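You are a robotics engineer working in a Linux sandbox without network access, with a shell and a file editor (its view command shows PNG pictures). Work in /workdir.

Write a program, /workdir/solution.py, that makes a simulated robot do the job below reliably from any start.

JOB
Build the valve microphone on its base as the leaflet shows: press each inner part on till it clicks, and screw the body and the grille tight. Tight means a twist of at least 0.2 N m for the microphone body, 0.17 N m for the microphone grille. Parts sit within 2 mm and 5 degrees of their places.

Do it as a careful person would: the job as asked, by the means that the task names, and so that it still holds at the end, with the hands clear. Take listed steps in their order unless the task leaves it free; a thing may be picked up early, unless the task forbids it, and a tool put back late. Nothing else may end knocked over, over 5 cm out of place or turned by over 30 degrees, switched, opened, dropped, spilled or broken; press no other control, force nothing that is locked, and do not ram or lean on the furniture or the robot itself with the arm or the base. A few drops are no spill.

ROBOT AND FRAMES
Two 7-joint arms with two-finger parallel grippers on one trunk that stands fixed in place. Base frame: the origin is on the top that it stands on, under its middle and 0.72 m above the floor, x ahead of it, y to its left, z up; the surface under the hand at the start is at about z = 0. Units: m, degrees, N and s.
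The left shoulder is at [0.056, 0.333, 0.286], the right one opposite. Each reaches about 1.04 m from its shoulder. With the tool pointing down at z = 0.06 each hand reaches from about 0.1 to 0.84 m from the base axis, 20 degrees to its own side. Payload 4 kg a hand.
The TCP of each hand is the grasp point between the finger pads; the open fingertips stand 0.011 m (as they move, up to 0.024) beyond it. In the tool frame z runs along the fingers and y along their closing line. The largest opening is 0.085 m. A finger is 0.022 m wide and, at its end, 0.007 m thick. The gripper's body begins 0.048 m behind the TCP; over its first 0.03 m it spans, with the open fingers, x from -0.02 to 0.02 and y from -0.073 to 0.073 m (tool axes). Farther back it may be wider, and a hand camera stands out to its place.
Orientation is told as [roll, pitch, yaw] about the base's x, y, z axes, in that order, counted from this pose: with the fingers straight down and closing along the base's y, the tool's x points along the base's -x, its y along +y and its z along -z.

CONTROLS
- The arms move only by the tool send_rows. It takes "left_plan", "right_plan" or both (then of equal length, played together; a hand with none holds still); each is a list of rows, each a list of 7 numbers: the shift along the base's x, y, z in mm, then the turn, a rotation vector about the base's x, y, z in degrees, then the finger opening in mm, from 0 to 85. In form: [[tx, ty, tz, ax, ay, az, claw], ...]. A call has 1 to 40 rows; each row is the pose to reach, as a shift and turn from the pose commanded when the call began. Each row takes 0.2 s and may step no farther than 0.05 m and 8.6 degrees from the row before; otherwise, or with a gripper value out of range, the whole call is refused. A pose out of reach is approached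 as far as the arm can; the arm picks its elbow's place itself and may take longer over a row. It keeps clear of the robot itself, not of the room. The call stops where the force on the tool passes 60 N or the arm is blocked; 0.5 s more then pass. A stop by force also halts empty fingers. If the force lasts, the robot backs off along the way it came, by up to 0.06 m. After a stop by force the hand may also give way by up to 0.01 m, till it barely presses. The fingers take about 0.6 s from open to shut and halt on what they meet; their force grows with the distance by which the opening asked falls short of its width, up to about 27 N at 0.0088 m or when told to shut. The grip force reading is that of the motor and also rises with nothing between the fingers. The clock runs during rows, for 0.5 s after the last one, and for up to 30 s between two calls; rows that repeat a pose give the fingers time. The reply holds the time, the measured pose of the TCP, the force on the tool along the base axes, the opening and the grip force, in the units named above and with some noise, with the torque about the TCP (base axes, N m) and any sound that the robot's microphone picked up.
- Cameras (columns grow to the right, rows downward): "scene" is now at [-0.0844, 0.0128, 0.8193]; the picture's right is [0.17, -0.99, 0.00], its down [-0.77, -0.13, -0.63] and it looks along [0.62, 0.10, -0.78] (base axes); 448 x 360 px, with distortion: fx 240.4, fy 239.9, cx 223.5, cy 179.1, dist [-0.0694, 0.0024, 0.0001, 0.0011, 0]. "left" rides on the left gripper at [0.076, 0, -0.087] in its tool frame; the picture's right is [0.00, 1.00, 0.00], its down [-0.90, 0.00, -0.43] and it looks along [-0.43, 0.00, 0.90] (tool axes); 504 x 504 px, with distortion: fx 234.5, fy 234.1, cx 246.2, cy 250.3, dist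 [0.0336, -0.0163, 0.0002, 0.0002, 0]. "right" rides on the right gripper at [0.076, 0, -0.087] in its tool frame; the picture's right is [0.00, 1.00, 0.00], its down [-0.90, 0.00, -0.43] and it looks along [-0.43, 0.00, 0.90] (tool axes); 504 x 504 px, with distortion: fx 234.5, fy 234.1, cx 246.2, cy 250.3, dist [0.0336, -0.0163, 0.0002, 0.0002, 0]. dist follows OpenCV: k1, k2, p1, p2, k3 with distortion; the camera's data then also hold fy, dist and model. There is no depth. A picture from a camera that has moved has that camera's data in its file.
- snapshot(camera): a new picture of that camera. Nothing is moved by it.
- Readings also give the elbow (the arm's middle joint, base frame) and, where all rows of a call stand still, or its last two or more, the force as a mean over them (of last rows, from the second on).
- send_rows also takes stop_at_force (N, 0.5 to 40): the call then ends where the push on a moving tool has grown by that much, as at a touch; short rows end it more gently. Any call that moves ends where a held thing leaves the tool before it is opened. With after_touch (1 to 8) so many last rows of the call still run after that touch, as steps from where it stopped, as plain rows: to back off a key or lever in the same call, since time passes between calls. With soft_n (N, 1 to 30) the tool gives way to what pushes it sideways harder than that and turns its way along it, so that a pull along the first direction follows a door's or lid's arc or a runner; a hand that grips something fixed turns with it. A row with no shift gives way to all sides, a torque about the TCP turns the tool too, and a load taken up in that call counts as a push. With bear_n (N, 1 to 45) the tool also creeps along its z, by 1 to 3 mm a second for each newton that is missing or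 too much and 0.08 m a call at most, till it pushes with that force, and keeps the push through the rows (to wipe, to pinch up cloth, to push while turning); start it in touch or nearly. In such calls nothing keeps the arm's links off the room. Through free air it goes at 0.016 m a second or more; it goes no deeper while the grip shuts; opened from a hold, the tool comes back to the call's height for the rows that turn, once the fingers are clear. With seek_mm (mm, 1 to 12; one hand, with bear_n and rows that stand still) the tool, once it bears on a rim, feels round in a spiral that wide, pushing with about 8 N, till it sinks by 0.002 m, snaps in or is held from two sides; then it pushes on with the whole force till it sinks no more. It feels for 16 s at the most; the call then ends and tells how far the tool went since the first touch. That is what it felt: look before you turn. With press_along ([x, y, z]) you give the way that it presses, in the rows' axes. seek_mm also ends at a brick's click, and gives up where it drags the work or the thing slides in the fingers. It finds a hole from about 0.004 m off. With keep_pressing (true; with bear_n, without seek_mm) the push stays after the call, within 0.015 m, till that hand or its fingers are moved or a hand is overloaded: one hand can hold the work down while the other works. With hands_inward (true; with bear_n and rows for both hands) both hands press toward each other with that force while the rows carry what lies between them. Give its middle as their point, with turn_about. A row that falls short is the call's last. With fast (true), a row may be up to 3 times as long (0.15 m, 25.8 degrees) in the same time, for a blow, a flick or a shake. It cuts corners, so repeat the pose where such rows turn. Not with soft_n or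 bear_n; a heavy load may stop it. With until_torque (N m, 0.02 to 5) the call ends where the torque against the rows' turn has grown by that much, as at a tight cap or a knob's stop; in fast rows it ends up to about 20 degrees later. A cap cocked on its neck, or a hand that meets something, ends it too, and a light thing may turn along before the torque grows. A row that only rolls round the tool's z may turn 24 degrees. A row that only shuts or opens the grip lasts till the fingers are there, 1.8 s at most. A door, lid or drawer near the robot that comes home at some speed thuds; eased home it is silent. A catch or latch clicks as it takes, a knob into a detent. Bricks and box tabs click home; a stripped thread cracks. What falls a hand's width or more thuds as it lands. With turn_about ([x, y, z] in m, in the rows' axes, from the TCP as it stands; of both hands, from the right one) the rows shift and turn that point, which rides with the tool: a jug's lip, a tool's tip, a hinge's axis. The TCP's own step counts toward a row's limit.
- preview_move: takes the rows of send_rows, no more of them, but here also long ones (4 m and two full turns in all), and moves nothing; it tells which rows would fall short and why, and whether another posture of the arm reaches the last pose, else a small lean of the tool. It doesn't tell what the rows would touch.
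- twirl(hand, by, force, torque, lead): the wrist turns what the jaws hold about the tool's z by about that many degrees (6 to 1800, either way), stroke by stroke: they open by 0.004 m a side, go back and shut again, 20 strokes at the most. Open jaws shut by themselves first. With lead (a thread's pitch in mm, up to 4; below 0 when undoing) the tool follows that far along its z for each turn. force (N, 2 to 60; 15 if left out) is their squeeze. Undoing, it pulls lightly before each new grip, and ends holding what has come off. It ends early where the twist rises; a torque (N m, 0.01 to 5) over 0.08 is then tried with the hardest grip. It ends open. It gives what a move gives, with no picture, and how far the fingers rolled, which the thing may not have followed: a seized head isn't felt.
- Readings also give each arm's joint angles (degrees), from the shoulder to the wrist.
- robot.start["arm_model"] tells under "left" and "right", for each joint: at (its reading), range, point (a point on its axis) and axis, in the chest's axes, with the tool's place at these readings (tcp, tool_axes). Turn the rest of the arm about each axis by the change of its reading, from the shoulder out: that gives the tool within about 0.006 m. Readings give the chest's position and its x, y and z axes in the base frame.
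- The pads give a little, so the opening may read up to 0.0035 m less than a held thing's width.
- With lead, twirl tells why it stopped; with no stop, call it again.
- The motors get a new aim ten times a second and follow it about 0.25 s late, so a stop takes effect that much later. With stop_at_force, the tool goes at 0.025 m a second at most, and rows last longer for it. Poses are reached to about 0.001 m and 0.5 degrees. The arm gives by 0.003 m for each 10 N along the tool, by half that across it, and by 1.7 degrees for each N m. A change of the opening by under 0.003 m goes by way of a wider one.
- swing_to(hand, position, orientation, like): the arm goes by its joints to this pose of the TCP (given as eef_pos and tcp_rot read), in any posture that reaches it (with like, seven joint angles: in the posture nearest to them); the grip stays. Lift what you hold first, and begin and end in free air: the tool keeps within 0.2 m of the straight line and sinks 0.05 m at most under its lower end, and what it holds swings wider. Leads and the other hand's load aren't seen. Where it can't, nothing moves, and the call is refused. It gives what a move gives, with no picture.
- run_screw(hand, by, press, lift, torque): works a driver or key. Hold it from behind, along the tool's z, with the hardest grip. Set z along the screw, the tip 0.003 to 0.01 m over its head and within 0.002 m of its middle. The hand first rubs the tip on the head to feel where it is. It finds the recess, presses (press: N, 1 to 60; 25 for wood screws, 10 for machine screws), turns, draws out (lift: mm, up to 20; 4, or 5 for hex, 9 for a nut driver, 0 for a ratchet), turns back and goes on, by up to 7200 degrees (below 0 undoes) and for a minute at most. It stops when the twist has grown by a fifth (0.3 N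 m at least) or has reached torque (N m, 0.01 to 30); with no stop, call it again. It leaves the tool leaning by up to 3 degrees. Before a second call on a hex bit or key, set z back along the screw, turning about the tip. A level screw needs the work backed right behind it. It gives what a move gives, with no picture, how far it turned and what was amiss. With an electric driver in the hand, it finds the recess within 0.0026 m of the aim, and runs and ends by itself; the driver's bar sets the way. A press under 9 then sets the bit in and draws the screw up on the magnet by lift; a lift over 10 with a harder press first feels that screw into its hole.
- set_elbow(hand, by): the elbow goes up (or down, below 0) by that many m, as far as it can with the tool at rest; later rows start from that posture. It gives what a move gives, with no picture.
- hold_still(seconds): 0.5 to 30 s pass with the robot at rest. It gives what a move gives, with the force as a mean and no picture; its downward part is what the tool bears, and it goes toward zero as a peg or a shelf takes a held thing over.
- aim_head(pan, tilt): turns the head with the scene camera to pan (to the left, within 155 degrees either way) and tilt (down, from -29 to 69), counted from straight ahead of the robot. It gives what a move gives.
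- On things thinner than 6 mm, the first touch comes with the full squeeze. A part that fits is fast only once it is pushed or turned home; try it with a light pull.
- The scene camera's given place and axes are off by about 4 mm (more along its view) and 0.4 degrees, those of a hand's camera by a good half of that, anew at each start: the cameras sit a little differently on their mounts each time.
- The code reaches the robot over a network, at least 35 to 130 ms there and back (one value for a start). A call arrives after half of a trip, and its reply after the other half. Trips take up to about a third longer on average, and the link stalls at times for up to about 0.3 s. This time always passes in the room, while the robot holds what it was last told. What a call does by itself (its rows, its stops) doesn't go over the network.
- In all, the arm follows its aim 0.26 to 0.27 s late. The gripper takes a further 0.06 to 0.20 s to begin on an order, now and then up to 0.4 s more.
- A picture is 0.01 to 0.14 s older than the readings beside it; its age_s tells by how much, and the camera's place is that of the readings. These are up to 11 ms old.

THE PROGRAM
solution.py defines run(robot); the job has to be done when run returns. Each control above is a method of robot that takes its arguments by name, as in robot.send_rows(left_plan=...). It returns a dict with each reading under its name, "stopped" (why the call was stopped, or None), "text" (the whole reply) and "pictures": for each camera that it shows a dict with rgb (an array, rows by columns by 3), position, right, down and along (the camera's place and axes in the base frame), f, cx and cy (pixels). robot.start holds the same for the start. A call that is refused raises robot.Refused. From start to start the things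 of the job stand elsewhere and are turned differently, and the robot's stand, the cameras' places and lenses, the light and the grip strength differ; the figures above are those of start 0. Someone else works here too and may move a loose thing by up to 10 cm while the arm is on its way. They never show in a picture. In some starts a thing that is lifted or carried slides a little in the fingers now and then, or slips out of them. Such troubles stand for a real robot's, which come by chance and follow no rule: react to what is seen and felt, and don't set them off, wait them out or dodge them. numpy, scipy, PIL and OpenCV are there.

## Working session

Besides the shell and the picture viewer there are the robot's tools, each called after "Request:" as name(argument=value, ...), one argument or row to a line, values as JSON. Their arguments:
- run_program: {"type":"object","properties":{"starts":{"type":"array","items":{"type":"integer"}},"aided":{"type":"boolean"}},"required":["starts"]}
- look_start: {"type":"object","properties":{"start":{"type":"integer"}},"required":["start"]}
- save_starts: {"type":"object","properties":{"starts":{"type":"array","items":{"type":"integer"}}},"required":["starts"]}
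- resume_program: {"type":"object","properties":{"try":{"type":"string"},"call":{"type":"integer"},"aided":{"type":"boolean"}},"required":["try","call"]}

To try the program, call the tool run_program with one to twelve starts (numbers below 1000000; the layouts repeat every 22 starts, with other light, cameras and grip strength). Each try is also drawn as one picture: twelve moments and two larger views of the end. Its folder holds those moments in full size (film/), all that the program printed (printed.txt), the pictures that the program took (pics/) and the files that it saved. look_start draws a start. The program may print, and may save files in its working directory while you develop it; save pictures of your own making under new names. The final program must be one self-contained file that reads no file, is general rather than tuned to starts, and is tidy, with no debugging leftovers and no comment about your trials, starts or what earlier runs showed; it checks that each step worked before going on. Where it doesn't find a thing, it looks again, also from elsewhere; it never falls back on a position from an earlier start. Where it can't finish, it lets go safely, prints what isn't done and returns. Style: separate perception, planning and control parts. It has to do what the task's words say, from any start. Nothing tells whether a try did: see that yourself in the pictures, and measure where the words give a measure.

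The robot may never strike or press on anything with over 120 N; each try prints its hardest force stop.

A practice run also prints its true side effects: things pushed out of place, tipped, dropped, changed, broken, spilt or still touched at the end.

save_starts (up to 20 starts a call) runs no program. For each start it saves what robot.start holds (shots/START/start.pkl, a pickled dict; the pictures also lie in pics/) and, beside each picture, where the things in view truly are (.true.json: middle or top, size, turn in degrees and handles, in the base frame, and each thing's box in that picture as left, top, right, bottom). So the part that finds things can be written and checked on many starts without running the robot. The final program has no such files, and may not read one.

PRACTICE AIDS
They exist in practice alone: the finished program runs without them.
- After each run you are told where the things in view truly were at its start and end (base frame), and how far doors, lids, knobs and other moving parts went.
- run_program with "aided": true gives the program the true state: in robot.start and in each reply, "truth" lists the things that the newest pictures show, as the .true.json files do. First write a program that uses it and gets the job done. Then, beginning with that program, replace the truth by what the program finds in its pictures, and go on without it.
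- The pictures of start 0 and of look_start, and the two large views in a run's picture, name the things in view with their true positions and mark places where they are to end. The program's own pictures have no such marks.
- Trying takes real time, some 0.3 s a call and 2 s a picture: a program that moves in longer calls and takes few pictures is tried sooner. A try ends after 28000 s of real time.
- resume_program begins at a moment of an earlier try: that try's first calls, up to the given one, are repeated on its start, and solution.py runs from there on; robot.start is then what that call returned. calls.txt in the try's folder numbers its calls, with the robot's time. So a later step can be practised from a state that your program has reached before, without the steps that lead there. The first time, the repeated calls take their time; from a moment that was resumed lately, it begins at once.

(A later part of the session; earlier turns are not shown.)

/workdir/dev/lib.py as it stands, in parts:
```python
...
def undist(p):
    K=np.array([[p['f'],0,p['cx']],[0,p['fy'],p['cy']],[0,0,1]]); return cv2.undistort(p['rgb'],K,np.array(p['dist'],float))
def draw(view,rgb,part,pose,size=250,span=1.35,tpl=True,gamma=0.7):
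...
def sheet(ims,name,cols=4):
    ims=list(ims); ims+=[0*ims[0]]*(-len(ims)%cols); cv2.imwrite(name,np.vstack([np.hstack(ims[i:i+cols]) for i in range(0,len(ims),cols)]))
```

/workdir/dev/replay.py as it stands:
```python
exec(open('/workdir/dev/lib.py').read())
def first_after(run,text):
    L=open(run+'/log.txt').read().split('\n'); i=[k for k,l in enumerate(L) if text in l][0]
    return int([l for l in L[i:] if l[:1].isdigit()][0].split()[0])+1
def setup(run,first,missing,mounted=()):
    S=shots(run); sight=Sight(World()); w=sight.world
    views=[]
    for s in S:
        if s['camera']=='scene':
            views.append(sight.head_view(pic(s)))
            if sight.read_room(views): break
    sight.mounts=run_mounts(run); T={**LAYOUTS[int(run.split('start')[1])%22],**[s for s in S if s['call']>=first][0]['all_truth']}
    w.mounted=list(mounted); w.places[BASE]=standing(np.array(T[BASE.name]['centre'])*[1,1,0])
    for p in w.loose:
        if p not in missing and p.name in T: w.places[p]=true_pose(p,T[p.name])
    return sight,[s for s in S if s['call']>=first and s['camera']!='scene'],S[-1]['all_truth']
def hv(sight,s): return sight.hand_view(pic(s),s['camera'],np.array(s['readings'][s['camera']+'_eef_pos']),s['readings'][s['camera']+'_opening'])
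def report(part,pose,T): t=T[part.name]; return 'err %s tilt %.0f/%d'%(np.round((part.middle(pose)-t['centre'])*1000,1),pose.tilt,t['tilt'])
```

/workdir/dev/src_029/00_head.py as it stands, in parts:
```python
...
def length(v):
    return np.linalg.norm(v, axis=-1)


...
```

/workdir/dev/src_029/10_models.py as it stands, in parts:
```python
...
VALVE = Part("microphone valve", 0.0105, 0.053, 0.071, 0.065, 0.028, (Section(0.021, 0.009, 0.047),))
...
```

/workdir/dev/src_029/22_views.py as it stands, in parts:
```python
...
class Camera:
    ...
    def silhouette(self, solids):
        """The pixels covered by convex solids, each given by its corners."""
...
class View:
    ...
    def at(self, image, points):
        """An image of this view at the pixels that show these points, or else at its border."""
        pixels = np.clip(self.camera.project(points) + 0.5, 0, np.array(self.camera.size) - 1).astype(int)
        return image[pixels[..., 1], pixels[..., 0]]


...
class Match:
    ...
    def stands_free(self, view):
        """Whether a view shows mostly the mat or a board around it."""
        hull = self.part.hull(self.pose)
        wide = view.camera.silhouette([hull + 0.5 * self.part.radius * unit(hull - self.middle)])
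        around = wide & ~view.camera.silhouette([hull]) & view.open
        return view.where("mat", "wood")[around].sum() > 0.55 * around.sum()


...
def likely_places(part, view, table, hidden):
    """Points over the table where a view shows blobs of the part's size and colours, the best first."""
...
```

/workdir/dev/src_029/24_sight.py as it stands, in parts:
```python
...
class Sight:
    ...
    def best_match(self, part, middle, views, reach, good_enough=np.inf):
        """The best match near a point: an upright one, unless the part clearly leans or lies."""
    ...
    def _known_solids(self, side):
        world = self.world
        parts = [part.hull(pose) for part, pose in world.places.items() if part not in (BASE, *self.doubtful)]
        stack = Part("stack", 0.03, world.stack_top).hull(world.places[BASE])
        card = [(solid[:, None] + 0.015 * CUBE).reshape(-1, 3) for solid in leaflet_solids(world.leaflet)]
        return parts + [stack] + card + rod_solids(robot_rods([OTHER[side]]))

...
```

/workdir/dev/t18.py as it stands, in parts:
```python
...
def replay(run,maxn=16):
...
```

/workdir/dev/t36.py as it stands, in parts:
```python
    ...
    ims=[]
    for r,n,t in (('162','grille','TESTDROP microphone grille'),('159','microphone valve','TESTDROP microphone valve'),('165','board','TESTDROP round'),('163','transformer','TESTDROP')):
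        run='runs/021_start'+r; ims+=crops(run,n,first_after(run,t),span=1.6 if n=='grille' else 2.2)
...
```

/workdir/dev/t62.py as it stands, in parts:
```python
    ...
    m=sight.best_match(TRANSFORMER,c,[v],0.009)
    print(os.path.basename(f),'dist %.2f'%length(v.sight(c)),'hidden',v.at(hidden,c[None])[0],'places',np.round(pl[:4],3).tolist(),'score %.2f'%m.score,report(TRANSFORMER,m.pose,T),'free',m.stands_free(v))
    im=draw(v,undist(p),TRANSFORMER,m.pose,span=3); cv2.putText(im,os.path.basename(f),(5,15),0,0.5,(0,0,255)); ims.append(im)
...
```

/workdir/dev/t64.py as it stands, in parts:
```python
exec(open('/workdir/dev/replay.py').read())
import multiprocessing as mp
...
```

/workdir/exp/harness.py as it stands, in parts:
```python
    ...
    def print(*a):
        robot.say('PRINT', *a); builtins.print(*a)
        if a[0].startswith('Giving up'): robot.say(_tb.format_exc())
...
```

```bash
cd /workdir && cat > dev/t67.py <<'EOF'
exec(open('/workdir/dev/replay.py').read())
run='runs/032_start268'
L=open(run+'/log.txt').read().split('\n'); i=[k for k,l in enumerate(L) if 'TESTDROP microphone valve' in l][-1]
first=int([l for l in L[i:] if l[:1].isdigit()][0].split()[0])+1
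print('\n'.join(l[:130] for l in L[i:i+200] if 'hint valve' in l or 'FOUND' in l or 'LOSE' in l)[:1500])
sight,S,T=setup(run,first,(VALVE,)); w=sight.world; ims=[]
for s in S[:45]:
    t=s['all_truth'][VALVE.name]; c=np.array(t['centre']); v=hv(sight,s)
    if not v.at(v.open,c[None])[0] or length(v.sight(c))>0.6: continue
    hidden=v.camera.silhouette(sight._known_solids(v.side))
    pl=likely_places(VALVE,v,w.table,hidden); m=sight.best_match(VALVE,c,[v],0.011)
    print(s['call'],c,'dist %.2f'%length(v.sight(c)),'hidden',v.at(hidden,c[None])[0],'places',np.round(length(pl-c)[:6],2).tolist(),'score %.2f'%m.score,report(VALVE,m.pose,s['all_truth']),'free',m.stands_free(v))
    im=draw(v,undist(pic(s)),VALVE,m.pose,span=3,tpl=False); cv2.putText(im,str(s['call']),(5,15),0,0.5,(0,0,255)); ims.append(im)
sheet(ims[:10],'dev/valve268.png',5)
EOF
python3 dev/t67.py
```

```text
#   hint valve 0.77 refuted err=[-0.4, -2.2, -6.5] tilt 90/90
#   hint valve 0.77 refuted err=[-0.4, -2.0, -6.2] tilt 90/90
#   hint valve 0.62 refuted err=[200.3, 155.9, -9.3] tilt 90/90
#   hint valve 0.57 refuted err=[285.7, 161.3, 3.4] tilt 90/90
#   hint valve 0.53 refuted err=[309.2, 149.6, 21.5] tilt 0/90
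#   hint valve 0.54 refuted err=[3.2, -0.3, -10.2] tilt 90/90
#   hint valve 0.67 refuted err=[-430.4, 269.3, -10.5] tilt 90/90
#   hint valve 1.06 refuted err=[45.4, -8.2, 6.5] tilt 0/90
#   hint valve 0.53 refuted err=[267.9, 97.4, 6.0] tilt 90/90
#   hint valve 0.65 refuted err=[412.9, 348.8, 6.5] tilt 0/90
#   hint valve 0.72 refuted err=[-366.1, 227.9, -1.6] tilt 90/90
#   hint valve 1.1 refuted err=[416.7, 354.8, 6.5] tilt 0/90
#   hint valve 0.52 refuted err=[-5.2, -6.7, -9.3] tilt 90/90
#   hint valve 0.66 FOUND err=[-1.3, 0.4, -1.1] tilt 90/90?
# LOSE valve {'name': 'microphone valve', 'centre': [0.252, -0.148, 0.02], 'size': [0.021, 0.021, 0.053], 'yaw': -75.0, 'tilt': 90
#   hint valve 0.8 refuted err=[40.3, -9.2, 6.5] tilt 0/90
#   hint valve 0.53 refuted err=[209.8, 131.6, -4.0] tilt 90/90
#   hint valve 1.11 refuted err=[43.6, -10.9, 15.5] tilt 0/90
#   hint valve 0.7 refuted err=[-363.5, 203.9, -9.3] tilt 90/90
274 [ 0.25 -0.15  0.02] dist 0.39 hidden False places [0.01, 0.28, 0.05, 0.24, 0.32] score 0.77 err [-0.5 -2.2 -6.4] tilt 90/90 free True
276 [ 0.25 -0.15  0.02] dist 0.30 hidden False places [0.01, 0.05] score 0.49 err [-1.7  1.1 -1.8] tilt 90/90 free True
282 [ 0.25 -0.15  0.02] dist 0.43 hidden False places [0.01, 0.04, 0.45] score 0.54 err [  3.4  -0.3 -10.3] tilt 90/90 free True
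284 [ 0.25 -0.15  0.02] dist 0.30 hidden False places [0.01] score 0.67 err [-2.7  0.7 -2.5] tilt 90/90 free True
286 [ 0.25 -0.15  0.02] dist 0.45 hidden False places [0.01, 0.1, 0.05] score 0.40 err [-1.  -1.3  7.4] tilt 180/90 free True
297 [ 0.25 -0.15  0.02] dist 0.26 hidden False places [0.01, 0.05] score 0.68 err [-10.3  -7.2   6.5] tilt 0/90 free True
299 [ 0.25 -0.15  0.02] dist 0.31 hidden False places [0.01, 0.27, 0.23, 0.05, 0.3] score 0.70 err [ -3.6  -6.8 -10.6] tilt 90/90 free True
303 [ 0.25 -0.15  0.02] dist 0.55 hidden False places [0.06, 0.01, 0.32, 0.55] score 0.25 err [ 4.6 -0.8  6.5] tilt 0/90 free True
313 [ 0.25 -0.15  0.02] dist 0.51 hidden False places [0.01, 0.49, 0.04, 0.42, 0.33, 0.31] score 0.28 err [  0.3  -4.8 -10.3] tilt 90/90 free True
339 [ 0.25 -0.15  0.02] dist 0.48 hidden False places [0.01, 0.05, 0.54] score 0.53 err [-5.4 -7.  -9.5] tilt 90/90 free True
341 [ 0.25 -0.15  0.02] dist 0.30 hidden False places [0.01, 0.04] score 0.64 err [ 4.8 -3.6 -8.6] tilt 90/90 free True
343 [ 0.25 -0.15  0.02] dist 0.40 hidden False places [0.01, 0.27, 0.04, 0.22, 0.31, 0.29] score 0.66 err [  2.5  -2.2 -10.1] tilt 90/90 free True
345 [ 0.25 -0.15  0.02] dist 0.30 hidden False places [0.01] score 0.65 err [-2.4  0.3 -2.4] tilt 90/90 free True
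347 [ 0.25 -0.15  0.02] dist 0.25 hidden False places [0.4, 0.01, 0.28, 0.21] score 0.60 err [-1.1  0.9 -0.1] tilt 90/90 free True
349 [ 0.25 -0.15  0.02] dist 0.25 hidden False places [0.43, 0.01, 0.2, 0.04] score 0.52 err [-21.6  -9.4   6.5] tilt 0/90 free True
351 [ 0.25 -0.15  0.02] dist 0.36 hidden False places [0.01, 0.05, 0.27, 0.21] score 0.70 err [-4.3 -4.9  6.5] tilt 0/90 free True
353 [ 0.25 -0.15  0.02] dist 0.33 hidden False places [0.01, 0.53, 0.06, 0.26] score 0.73 err [-3.9  0.  -4.2] tilt 90/90 free True
355 [ 0.25 -0.15  0.02] dist 0.37 hidden False places [0.01, 0.05, 0.28] score 0.73 err [ 0.   0.8 -0.1] tilt 90/90 free True
359 [ 0.25 -0.15  0.02] dist 0.32 hidden False places [0.01, 0.05] score 0.65 err [-0.7 -0.2 -1.1] tilt 90/90 free True
```

View /workdir/dev/valve268.png

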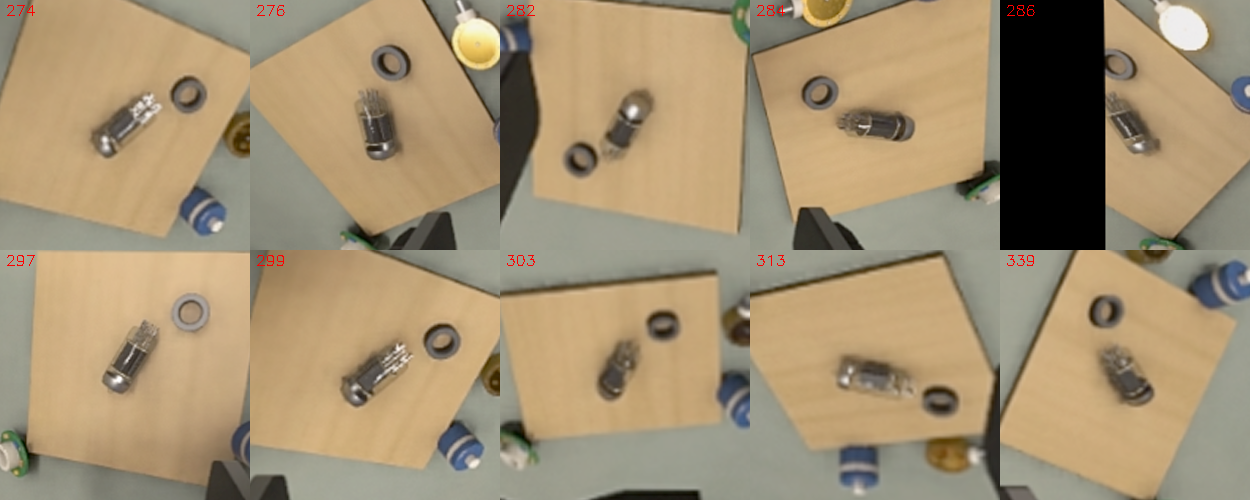

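```bash
cd /workdir && cmp solution.py dev/final_029.py && echo same && diff -r src dev/src_029; wc -l solution.py src/*.py; cat tools/build.sh
```

```text
same
diff -r src/35_plan.py dev/src_029/35_plan.py
77,83d76
<     def spare_depth(self, part):
<         """How far the tool may stop short of this grasp and still hold the part."""
<         section = next(section for section in part.sections if section.width == self.width)
<         x, _, z = self.hold.to_local(np.linspace(section.low, section.high, 40)[:, None] * UP).T
<         depths = finger_reach(self.width) - z[np.abs(x) < 0.011]
<         return min(depths[depths > 0].mean() + 0.001, 0.01)
< 
diff -r src/50_job.py dev/src_029/50_job.py
193,196c193,194
<         if any(arm.feel_to(tool.backed(back), 0.004) for back in (clearing / 2, 0.0)):
<             advance = finger_reach(grasp.width) - finger_reach(grasp.opening)       # of the fingertips as they shut
<             arm.move_to(arm.pose.backed(advance))
<             if length(arm.pose.p - tool.p) > grasp.spare_depth(part):
---
>         for back in (clearing / 2, 0.0):
>             if arm.feel_to(tool.backed(back), 0.004):
  2257 solution.py
   136 src/00_head.py
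   113 src/10_models.py
   161 src/15_robot.py
   168 src/20_looks.py
   392 src/22_views.py
   261 src/24_sight.py
   389 src/35_plan.py
   206 src/40_control.py
   440 src/50_job.py
  4523 total
#!/bin/bash
# build.sh dev [extra] | final
cd /workdir
if [ "$1" = final ]; then cat src/*.py > solution.py; else cat src/*.py exp/logproxy.py exp/harness.py $2 > solution.py; fi
python3 -c "import ast;ast.parse(open('solution.py').read())" && python3 -m pyflakes solution.py 2>/dev/null; wc -l solution.py
```

```bash
cd /workdir && cat src/35_plan.py
```

```text
# =====================================================================================
# Planning: paths, views and grasps
# =====================================================================================

JOINT_EFFORT = np.array([0.30, 0.28, 0.0, 0.20, 0.14, 0.16, 0.14]) / 5      # seconds a degree
TRAVEL_MARGIN = 0.025
APPROACH = 0.08         # the straight last stretch to a grasp
LIFT = 0.03             # the straight first stretch with a load, and the last one before setting it down


def effort(q0, q1):
    return length((q1 - q0) * JOINT_EFFORT)


def comfortable(side, tool):
    """Joint angles for tool pose(s), and whether they keep well away from the joints' limits."""
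    q, ok = inverse(side, tool)
    return q, ok & (q[..., 3] > 14) & (q[..., 3] < 138) & (np.abs(q[..., 4]) < 80) & (np.abs(q[..., 6]) < 140)


def cheapest_chain(nodes, way_is_free):
    """A chain of postures from nodes[0] to nodes[1], by A* that checks a way only when it needs it."""
    to_goal, parents = effort(nodes, nodes[1]), {}
    queue, checks = [(0.0, 0.0, 0, 0)], 0
    while queue and checks < 2500:
        _, cost, node, parent = heapq.heappop(queue)
        if node in parents:
            continue
        checks += 1
        if node and not way_is_free(nodes[parent], nodes[node]):
            continue
        parents[node] = parent
        if node == 1:
            chain = [1]
            while chain[-1]:
                chain.append(parents[chain[-1]])
            return list(nodes[chain[::-1]])
        for i, total in enumerate(cost + 0.4 + effort(nodes[node], nodes)):
            if i not in parents:
                heapq.heappush(queue, (total + 1.5 * to_goal[i], total, i, node))
    return None


def top_hold(part):
    """The tool's pose in the frame of a part that it holds from above."""
    return Pose((part.grip_tip + finger_reach(part.grip_width)) * UP, TOOL_DOWN)


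def laid_down(part, holds, tilt):
    """The part touching the table under its middle, tilted the way that makes the tool that holds it steeper."""
    R = turn(np.cross(holds.axis, -UP), tilt)
    bottom = -R[..., 2] * part.height / 2
    return Pose(bottom - lowest(part, Pose(bottom, R))[..., None] * UP, R)


@dataclass
class Grasp:
    side: str
    origin: Pose            # where the part is taken from
    hold: Pose              # the tool in the part's frame
    width: float
    opening: float
    cost: float
    tilt: float = 0.0       # the least tilt at which the part can be set down from this grasp
    spot: Pose = None       # where to set it down, if it can't be mounted from this grasp

    @property
    def slanted(self):
        return self.hold.tilt < 175

    def clearing(self, part):
        """How far the tool has to be drawn back for the fingertips to be past the part."""
        return min(finger_reach(self.width) - load_balls(part, self.hold)[:, 2].min() + 0.004, APPROACH)

    def spare_depth(self, part):
        """How far the tool may stop short of this grasp and still hold the part."""
        section = next(section for section in part.sections if section.width == self.width)
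        x, _, z = self.hold.to_local(np.linspace(section.low, section.high, 40)[:, None] * UP).T
        depths = finger_reach(self.width) - z[np.abs(x) < 0.011]
        return min(depths[depths > 0].mean() + 0.001, 0.01)


class Planner:
    def __init__(self, world, postures, seen_free):
        """postures() gives both arms' joint angles; seen_free(points) where pictures showed room."""
        self.world, self.postures, self.seen_free = world, postures, seen_free

    def travel_height(self, held=None):
        """The height above which nothing loose can be in the way, wherever it stands."""
        heights = [0.05] + [part.height for part in self.world.loose if part is not held]
        if held is not None or BASE in self.world.missing:
            heights.append(self.world.stack_top - 0.01)
        return max(heights) + 0.022

    def hover_height(self, held):
        """The height of a held part's bottom at which it is clear of the stack even if it has slid."""
        return self.world.stack_top + max(held.leeway, 0.02) + 0.004

    def start_cost(self, side, q):
        """The effort to bring an arm to postures q, with that of parking the other one."""
        now = self.postures()
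        return effort(now[side], q) + effort(now[OTHER[side]], PARK)

    # ---- paths

    def path(self, side, start, goal, balls, held=None):
        """Postures from start to goal with free, straight ways between them; None if there are none."""
        obstacles = Obstacles(self.world, side, without=(held,))
        ends = np.array([start, goal])
        end_tools = forward(side, ends)[2]
        end_gaps, end_lows = obstacles.clearance(side, ends, balls)
        height = self.travel_height(held)

        def free(q, margin):
            gap, low = obstacles.clearance(side, q, balls)
            away = forward(side, q)[2].p[:, None] - end_tools.p
            need_gap = np.min(end_gaps - 0.004 + 0.2 * length(away), axis=1)
            need_low = np.min(end_lows - 0.004 + 0.7 * length(away[..., :2]), axis=1)
            return (gap >= np.minimum(need_gap, margin)) & (low >= np.minimum(need_low, height))

        def way_is_free(a, b, margin):
            return free(np.linspace(a, b, 6 + int(effort(a, b) * 12)), margin).all()

        if way_is_free(start, goal, TRAVEL_MARGIN):
            return [start, goal]
        vias = self._vias(side, ends, end_tools)
        for margin, direction in itertools.product((TRAVEL_MARGIN, TRAVEL_MARGIN / 2), (1, -1)):
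            nodes = np.concatenate([ends[::direction], vias[free(vias, margin)]])
            chain = cheapest_chain(nodes, lambda a, b: way_is_free(a, b, margin))
            if chain is not None:
                return chain[::direction]
        return None

    @staticmethod
    def _vias(side, ends, end_tools):
        """Postures to pass through: all round the shoulder, and over, behind and around both ends."""
        azimuth, radius, z = grid(range(-150, 151, 15), (0.17, 0.3, 0.44, 0.58, 0.72), (0.2, 0.29, 0.38, 0.46))
        points = SHOULDER[side] * [1, 1, 0] + radius[:, None] * heading(azimuth) + z[:, None] * UP
        spread, ok = inverse(side, leaning_tool(side, points, np.interp(radius, (0.5, 0.72), (0, 30))))
        spread[:, 6] = ends[:, 6].mean()
        vias = [spread[ok]]
        up, back = grid((0.0, 0.04, 0.08, 0.14, 0.22), (0.0, 0.05, 0.12))
        scatter = np.random.default_rng(0).normal(0.0, [20, 8, 0, 8, 12, 20, 55], (70, 7))
        for tool in (end_tools[0], end_tools[1]):
            near = tool.p + up[:, None] * UP - back[:, None] * tool.axis
            q = inverse(side, Pose(near, np.repeat(tool.R[None], len(near), axis=0)))[0]
            q = np.clip(q, JOINT_LOW + 2, JOINT_HIGH - 2)
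            around = q[np.arange(len(scatter)) % len(q)] + scatter
            vias += [q[1:], around[comfortable(side, forward(side, around)[2])[1]]]
        return np.concatenate(vias)

    # ---- views

    def views(self, point, size, sides=SIDES, targets=(), seen_from=(), slant=42.0, distance=0.21,
              roll=None, outward=None):
        """(side, posture) from which a hand camera sees a ball of some size, the best ones first.

        The line of sight is to have this slant and length, to differ from the directions seen_from,
        and to meet nothing but the targets.
        The hand's roll and the camera's bearing from the point (outward) may be wished for, too.
        """
        leans, rolls, right, down, distances = grid(
            (-25, 0, 20, 40, 60), (-130, -85, -40, 0, 40, 85, 130), (-0.55, 0.0, 0.55),
            (-0.55, -0.3, -0.1), (0.21, 0.25, 0.30, 0.38, 0.46))
        rays = unit(np.stack([right, down, np.ones_like(down)], axis=-1)) @ CAMERA_AXES.T
        in_frame = np.arctan(np.maximum(np.abs(right), np.abs(down))) + np.arcsin(size / distances) < 0.74
        choices = []
        for side in sides:
            R = leaning_tool(side, point, leans).R @ turn_z(rolls)
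            sight = -(R @ rays[..., None])[..., 0]
            eye = point + distances[:, None] * sight
            q, ok = comfortable(side, Pose(eye - R @ CAMERA_AT, R))
            cost = (0.25 * self.start_cost(side, q) + 14 * np.abs(distances - distance) + np.abs(q[:, 4]) / 60
                    + 0.6 * np.hypot(right, down + 0.25) + np.abs(angle_between(sight, UP) - slant) / 12
                    + np.maximum(np.abs(q[:, 0]) - 90, 0) / 20)
            if roll is not None:
                cost += np.abs(rolls - roll) / 12
            if outward is not None:
                cost += np.abs(wrap(bearing(sight) - outward)) / 15
            for direction in seen_from:
                cost += np.maximum(50 - angle_between(sight, direction), 0) / 6
            choices += [(cost[i], side, q[i], eye[i]) for i in np.flatnonzero(ok & in_frame)]
        choices.sort(key=lambda choice: choice[0])
        everything = {side: Obstacles(self.world, side) for side in sides}
        others = {side: Obstacles(self.world, side, without=targets) for side in sides}
        balls = hand_balls(WIDE_OPEN)
        for width in (min(size, 0.03), 0.003):
            for _, side, q, eye in choices[:1200]:
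                if others[side].in_sight(eye, point, width):
                    gap, low = everything[side].clearance(side, q[None], balls)
                    if gap[0] > 0.03 and low[0] > self.travel_height():
                        yield side, q

    # ---- grasps

    def seat(self, side, part, hold):
        """The part's pose on the base that suits this arm and hold best, and its cost; None if none does."""
        base = self.world.places[BASE].p
        obstacles = Obstacles(self.world, side, without=(BASE, part))
        balls = hand_balls(min(part.grip_width + 0.016, WIDE_OPEN))
        heights = np.linspace(part.seat, self.hover_height(part) + 0.02, 3)
        z, sweep = grid(heights, range(-60, 61, 20) if part.torque else 0)
        facing = not part.round and self.world.front is not None
        best, best_cost = None, np.inf
        for step in range(0, 360, 15):
            yaw = float(self.world.front - 90 + step if facing else step)
            q, ok = inverse(side, Pose(base + z[:, None] * UP, turn_z(yaw + sweep)) @ hold)
            if ok.all() and q[:, 3].min() > 14 and np.abs(q[:, 4]).max() < 80:
                gap = obstacles.clearance(side, q, balls)[0].min()
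                cost = (np.abs(q[:, 6]).max() / 90 + np.abs(q[:, 4]).max() / 55 + 100 * max(0.035 - gap, 0.0)
                        + 15 * (facing and step % 180 != 0))
                if gap > -0.004 and cost < best_cost:
                    best, best_cost = Pose(base + part.seat * UP, turn_z(yaw)), cost
        return best, best_cost

    def _builders(self, part):
        """The arms that can mount a part."""
        return [side for side in SIDES if self.seat(side, part, top_hold(part))[0] is not None]

    def grasp(self, part, avoid=()):
        """The best grasp of a loose part: one to mount it from, else one to move it."""
        pose, builders = self.world.places[part], self._builders(part)
        if not part.steady:
            grasp = self._grasp_to_mount(part, builders, self._holds_from_aside(part, pose, 0.0, part.seat), avoid)
            if grasp is not None:
                return grasp
        elif pose.tilt < 4:
            grasp = next(self._grasps(part, builders, self._holds_from_above(part), avoid), None)
            if grasp is not None and grasp.cost < 12:
                return grasp
        return self.grasp_to_move(part, avoid)

    def grasp_to_move(self, part, avoid=()):
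        """The best grasp from which a part can be stood up, or else tipped over, on a bare spot."""
        pose, spots = self.world.places[part], self.free_spots(part, self._builders(part))
        tipping = () if pose.tilt < 45 else (90.0,) if part.tall else (70.0, 90.0)
        for tilt in (0.0, *tipping):
            hopeless = set()
            for grasp in self._grasps(part, SIDES, self._holds_from_aside(part, pose, tilt), avoid):
                kind = (grasp.side, round(grasp.hold.p[2], 3), *np.round(grasp.hold.R[2], 2))
                if kind not in hopeless:
                    grasp.tilt = tilt
                    grasp.spot = next(self.standing_places(part, grasp, spots), None)
                    if grasp.spot is not None:
                        return grasp
                    hopeless.add(kind)
        return None

    def grasp_in_seat(self, part):
        """The grasp of a round part that sits on the stack."""
        side, hold = self._builders(part)[0], top_hold(part)
        hold = Pose(np.zeros(3), self.seat(side, part, hold)[0].R) @ hold
        return Grasp(side, self.world.places[part], hold, part.grip_width, part.grip_width + 0.02, 0.0)

    def _grasp_to_mount(self, part, sides, choices, avoid):
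        """The grasp that is best for both taking the part and bringing it onto the base."""
        best, best_cost, seat_costs = None, np.inf, {}
        for grasp in self._grasps(part, sides, choices, avoid):
            if grasp.cost >= best_cost:
                break
            kind = (grasp.side, *np.round(grasp.hold.R.ravel(), 2))
            if kind not in seat_costs:
                seat_costs[kind] = self.seat(grasp.side, part, grasp.hold)[1] + 4 * grasp.slanted
            if grasp.cost + seat_costs[kind] < best_cost:
                best, best_cost = grasp, grasp.cost + seat_costs[kind]
        return best

    @staticmethod
    def _holds_from_above(part):
        """Holds along the part's axis, their widths and their costs."""
        yaws = np.array(part.sections[0].yaws, float)
        holds = Pose(np.zeros(3), turn_z(yaws)) @ top_hold(part)
        return holds, np.full(len(yaws), part.grip_width), np.zeros(len(yaws))

    @classmethod
    def _holds_from_aside(cls, part, pose, tilt, support=0.0):
        """Holds from which the part can be set on a support at this tilt, their widths and their costs.

        Each one puts a point of the pads (across, depth) on the part's axis at some height.
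        """
        up = pose.R[2]
        level = bearing(up) if part.round else 0.0
        holds, widths, costs = cls._holds_from_above(part)
        found = [(holds.p, holds.R, widths, costs)] if pose.tilt < 90 and not tilt else []
        for section in part.sections:
            span = section.high - section.low
            heights = section.low + span * np.array([0.15, 0.35, 0.5, 0.65, 0.85] if span > 0.005 else [0.5])
            sign, lean, height, across, depth = grid((1, -1), (0, 15, 30, 45, 60, 70, 90), heights,
                                                     (-0.006, 0.0, 0.006), (0.003, 0.0045, 0.008, 0.013, 0.02))
            R, reach = turn_y(sign * (lean + tilt)) @ TOOL_DOWN, finger_reach(section.width)
            holds = Pose(height[:, None] * UP - (reach - depth)[:, None] * R[..., 2] - across[:, None] * R[..., 0], R)
            line = np.linspace(section.low, section.high, 40)
            x, _, z = np.moveaxis(holds.inverse().to_world(line[:, None] * UP), -1, 0)
            on_pad = (np.abs(x) < 0.0095) & (z < reach - 0.0015) & (z > reach - 0.035)
            contact = span * on_pad.mean(axis=1)
            middle = (on_pad @ line) / np.maximum(on_pad.sum(axis=1), 1)
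            pad = np.stack(grid((-0.011, 0.011), 0.0, (reach, reach - 0.035)), axis=-1)
            clear = support + hand_height(laid_down(part, holds, tilt) @ holds, section.width)
            cost = (1.0 + (lean / 45) ** 2 + 2.5 * np.maximum(1 - contact / 0.018, 0) + 40 * np.abs(across)
                    + 30 * np.abs(middle - part.height / 2) + 300 * np.maximum(0.004 - clear, 0) + 3 * (depth < 0.004))
            good = ((contact >= min(0.004, 0.9 * span)) & (clear >= 0.002) & (lean + tilt < 165)
                    & (holds.to_world(pad)[..., 2].min(axis=1) >= section.floor))
            yaw, index = grid(level + np.array(section.yaws), np.flatnonzero(good))
            index = index.astype(int)
            holds = Pose(np.zeros(3), turn_z(yaw)) @ holds[index]
            clear = hand_height(pose @ holds, section.width)
            cost = cost[index] + 12 * np.abs(holds.R[..., 1] @ up) + 300 * np.maximum(0.004 - clear, 0)
            keep = clear > 0.002
            found.append((holds.p[keep], holds.R[keep], np.full(keep.sum(), section.width), cost[keep]))
        p, R, widths, costs = (np.concatenate(column) for column in zip(*found))
        return Pose(p, R), widths, costs

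    def _grasps(self, part, sides, choices, avoid):
        """Those of the choices (holds, widths, costs) that an arm can take, the best ones first."""
        holds, widths, costs = choices
        tools = self.world.places[part] @ holds
        queue, postures = [], {}
        for side in sides:
            stations = [tools, tools.backed(0.03), tools.backed(APPROACH), tools.shifted(LIFT * UP)]
            q, ok = zip(*(comfortable(side, station) for station in stations))
            postures[side] = np.stack(q, axis=1)
            cost = (costs + 0.15 * self.start_cost(side, q[2]) + (q[0][:, 6] / 110) ** 2
                    + (q[0][:, 4] / 55) ** 2 + (angle_between(tools.axis, -UP) / 45) ** 2
                    + np.maximum(35 - q[0][:, 3], 0) / 15)
            for old_side, old_R in avoid:
                if old_side == side:
                    cost += 4 * (length(rotation_vector(tools.R @ old_R.T)) < 25)
            queue += [(cost[i], False, side, i, 0.0) for i in np.flatnonzero(np.all(ok, axis=0))]
        heapq.heapify(queue)
        while queue:
            cost, checked, side, i, opening = heapq.heappop(queue)
            if checked:
                yield Grasp(side, self.world.places[part], holds[i], widths[i], opening, cost)
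                continue
            for room, extra in ((0.024, 0.0), (0.012, 1.0)):
                opening = min(widths[i] + room, WIDE_OPEN)
                penalty = self._tightness(part, side, postures[side][i], tools[i], opening, widths[i])
                if penalty is not None:
                    heapq.heappush(queue, (cost + extra + penalty, True, side, i, opening))

    def _tightness(self, part, side, postures, tool, opening, width):
        """A cost for how narrowly the hand fits into a grasp; None if it does not fit."""
        balls = hand_balls(opening, width)
        gap, low = Obstacles(self.world, side, without=(part,)).clearance(side, postures, balls)
        points = tool.to_world(balls[:, :3])
        pads = balls[:, 3] < 0.01
        palm = part.gap(self.world.places[part], points[~pads]) - balls[~pads, 3]
        if gap.min() < 0.002 or low.min() < 0.0015 or palm.min() < -0.002:
            return None
        tips = tool.to_world(np.concatenate([hand_balls(w, width)[pads, :3] for w in (opening, width + 0.008)]))
        unseen = 1.0 - np.mean(self.seen_free(tips - 0.001 * UP))
        return 150 * max(0.02 - gap.min(), 0.0) + 8 * unseen

    def free_spots(self, part, builders):
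        """Bare places on the table from which a part can be taken from above, the nearest first."""
        x, y = grid(np.arange(0.0, 0.8, 0.03), np.arange(-0.66, 0.67, 0.03))
        spots = np.stack([x, y, np.zeros_like(x)], axis=-1)
        reach = np.array([length((spots - SHOULDER[side])[:, :2]) for side in builders]).reshape(-1, len(x))
        spots = spots[np.any((reach > 0.33) & (reach < 0.66), axis=0)]
        obstacles = Obstacles(self.world, SIDES[0], without=(part,))
        gap = np.min([obstacles.distance(spots + z * UP) for z in (0.01, 0.1, 0.2)], axis=0)
        around = np.concatenate([r * heading(np.arange(0.0, 360.0, 30.0)) for r in (0.01, 0.03, 0.05)])
        bare = self.seen_free(spots[:, None] + around + 0.002 * UP).mean(axis=1)
        here = self.world.places[part]
        cost = (length(spots - here.p) + 0.5 * length(spots - self.world.places.get(BASE, here).p)
                + 5 * np.maximum(0.11 - gap, 0.0) + 3 * (1 - bare))
        good = (gap > 0.05) & (bare > 0.9)
        return spots[good][np.argsort(cost[good])]

    def standing_places(self, part, grasp, spots):
        """Poses on the spots in which this grasp can set the part down."""
        obstacles = Obstacles(self.world, grasp.side, without=(part,))
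        balls = hand_balls(grasp.opening, grasp.width)
        turned = Pose(np.zeros(3), turn_z(np.arange(0.0, 360.0, 15.0))) @ laid_down(part, grasp.hold, grasp.tilt)
        for spot in spots[:150:2]:
            stands = turned.shifted(spot)
            tools = stands @ grasp.hold
            stations = [tools, tools.backed(0.03), tools.backed(APPROACH), tools.shifted(LIFT * UP)]
            q, ok = (np.stack(a, axis=1) for a in zip(*(comfortable(grasp.side, s) for s in stations)))
            strain = (q[:, 0, 6] / 110) ** 2 + (q[:, 0, 4] / 40) ** 2
            for i in sorted(np.flatnonzero(ok.all(axis=1) & (strain < 1.8)), key=strain.__getitem__)[:5]:
                gap, low = obstacles.clearance(grasp.side, q[i], balls)
                if low.min() < 0.0015:
                    return
                if gap.min() > TRAVEL_MARGIN:
                    yield stands[i]
                    break
```

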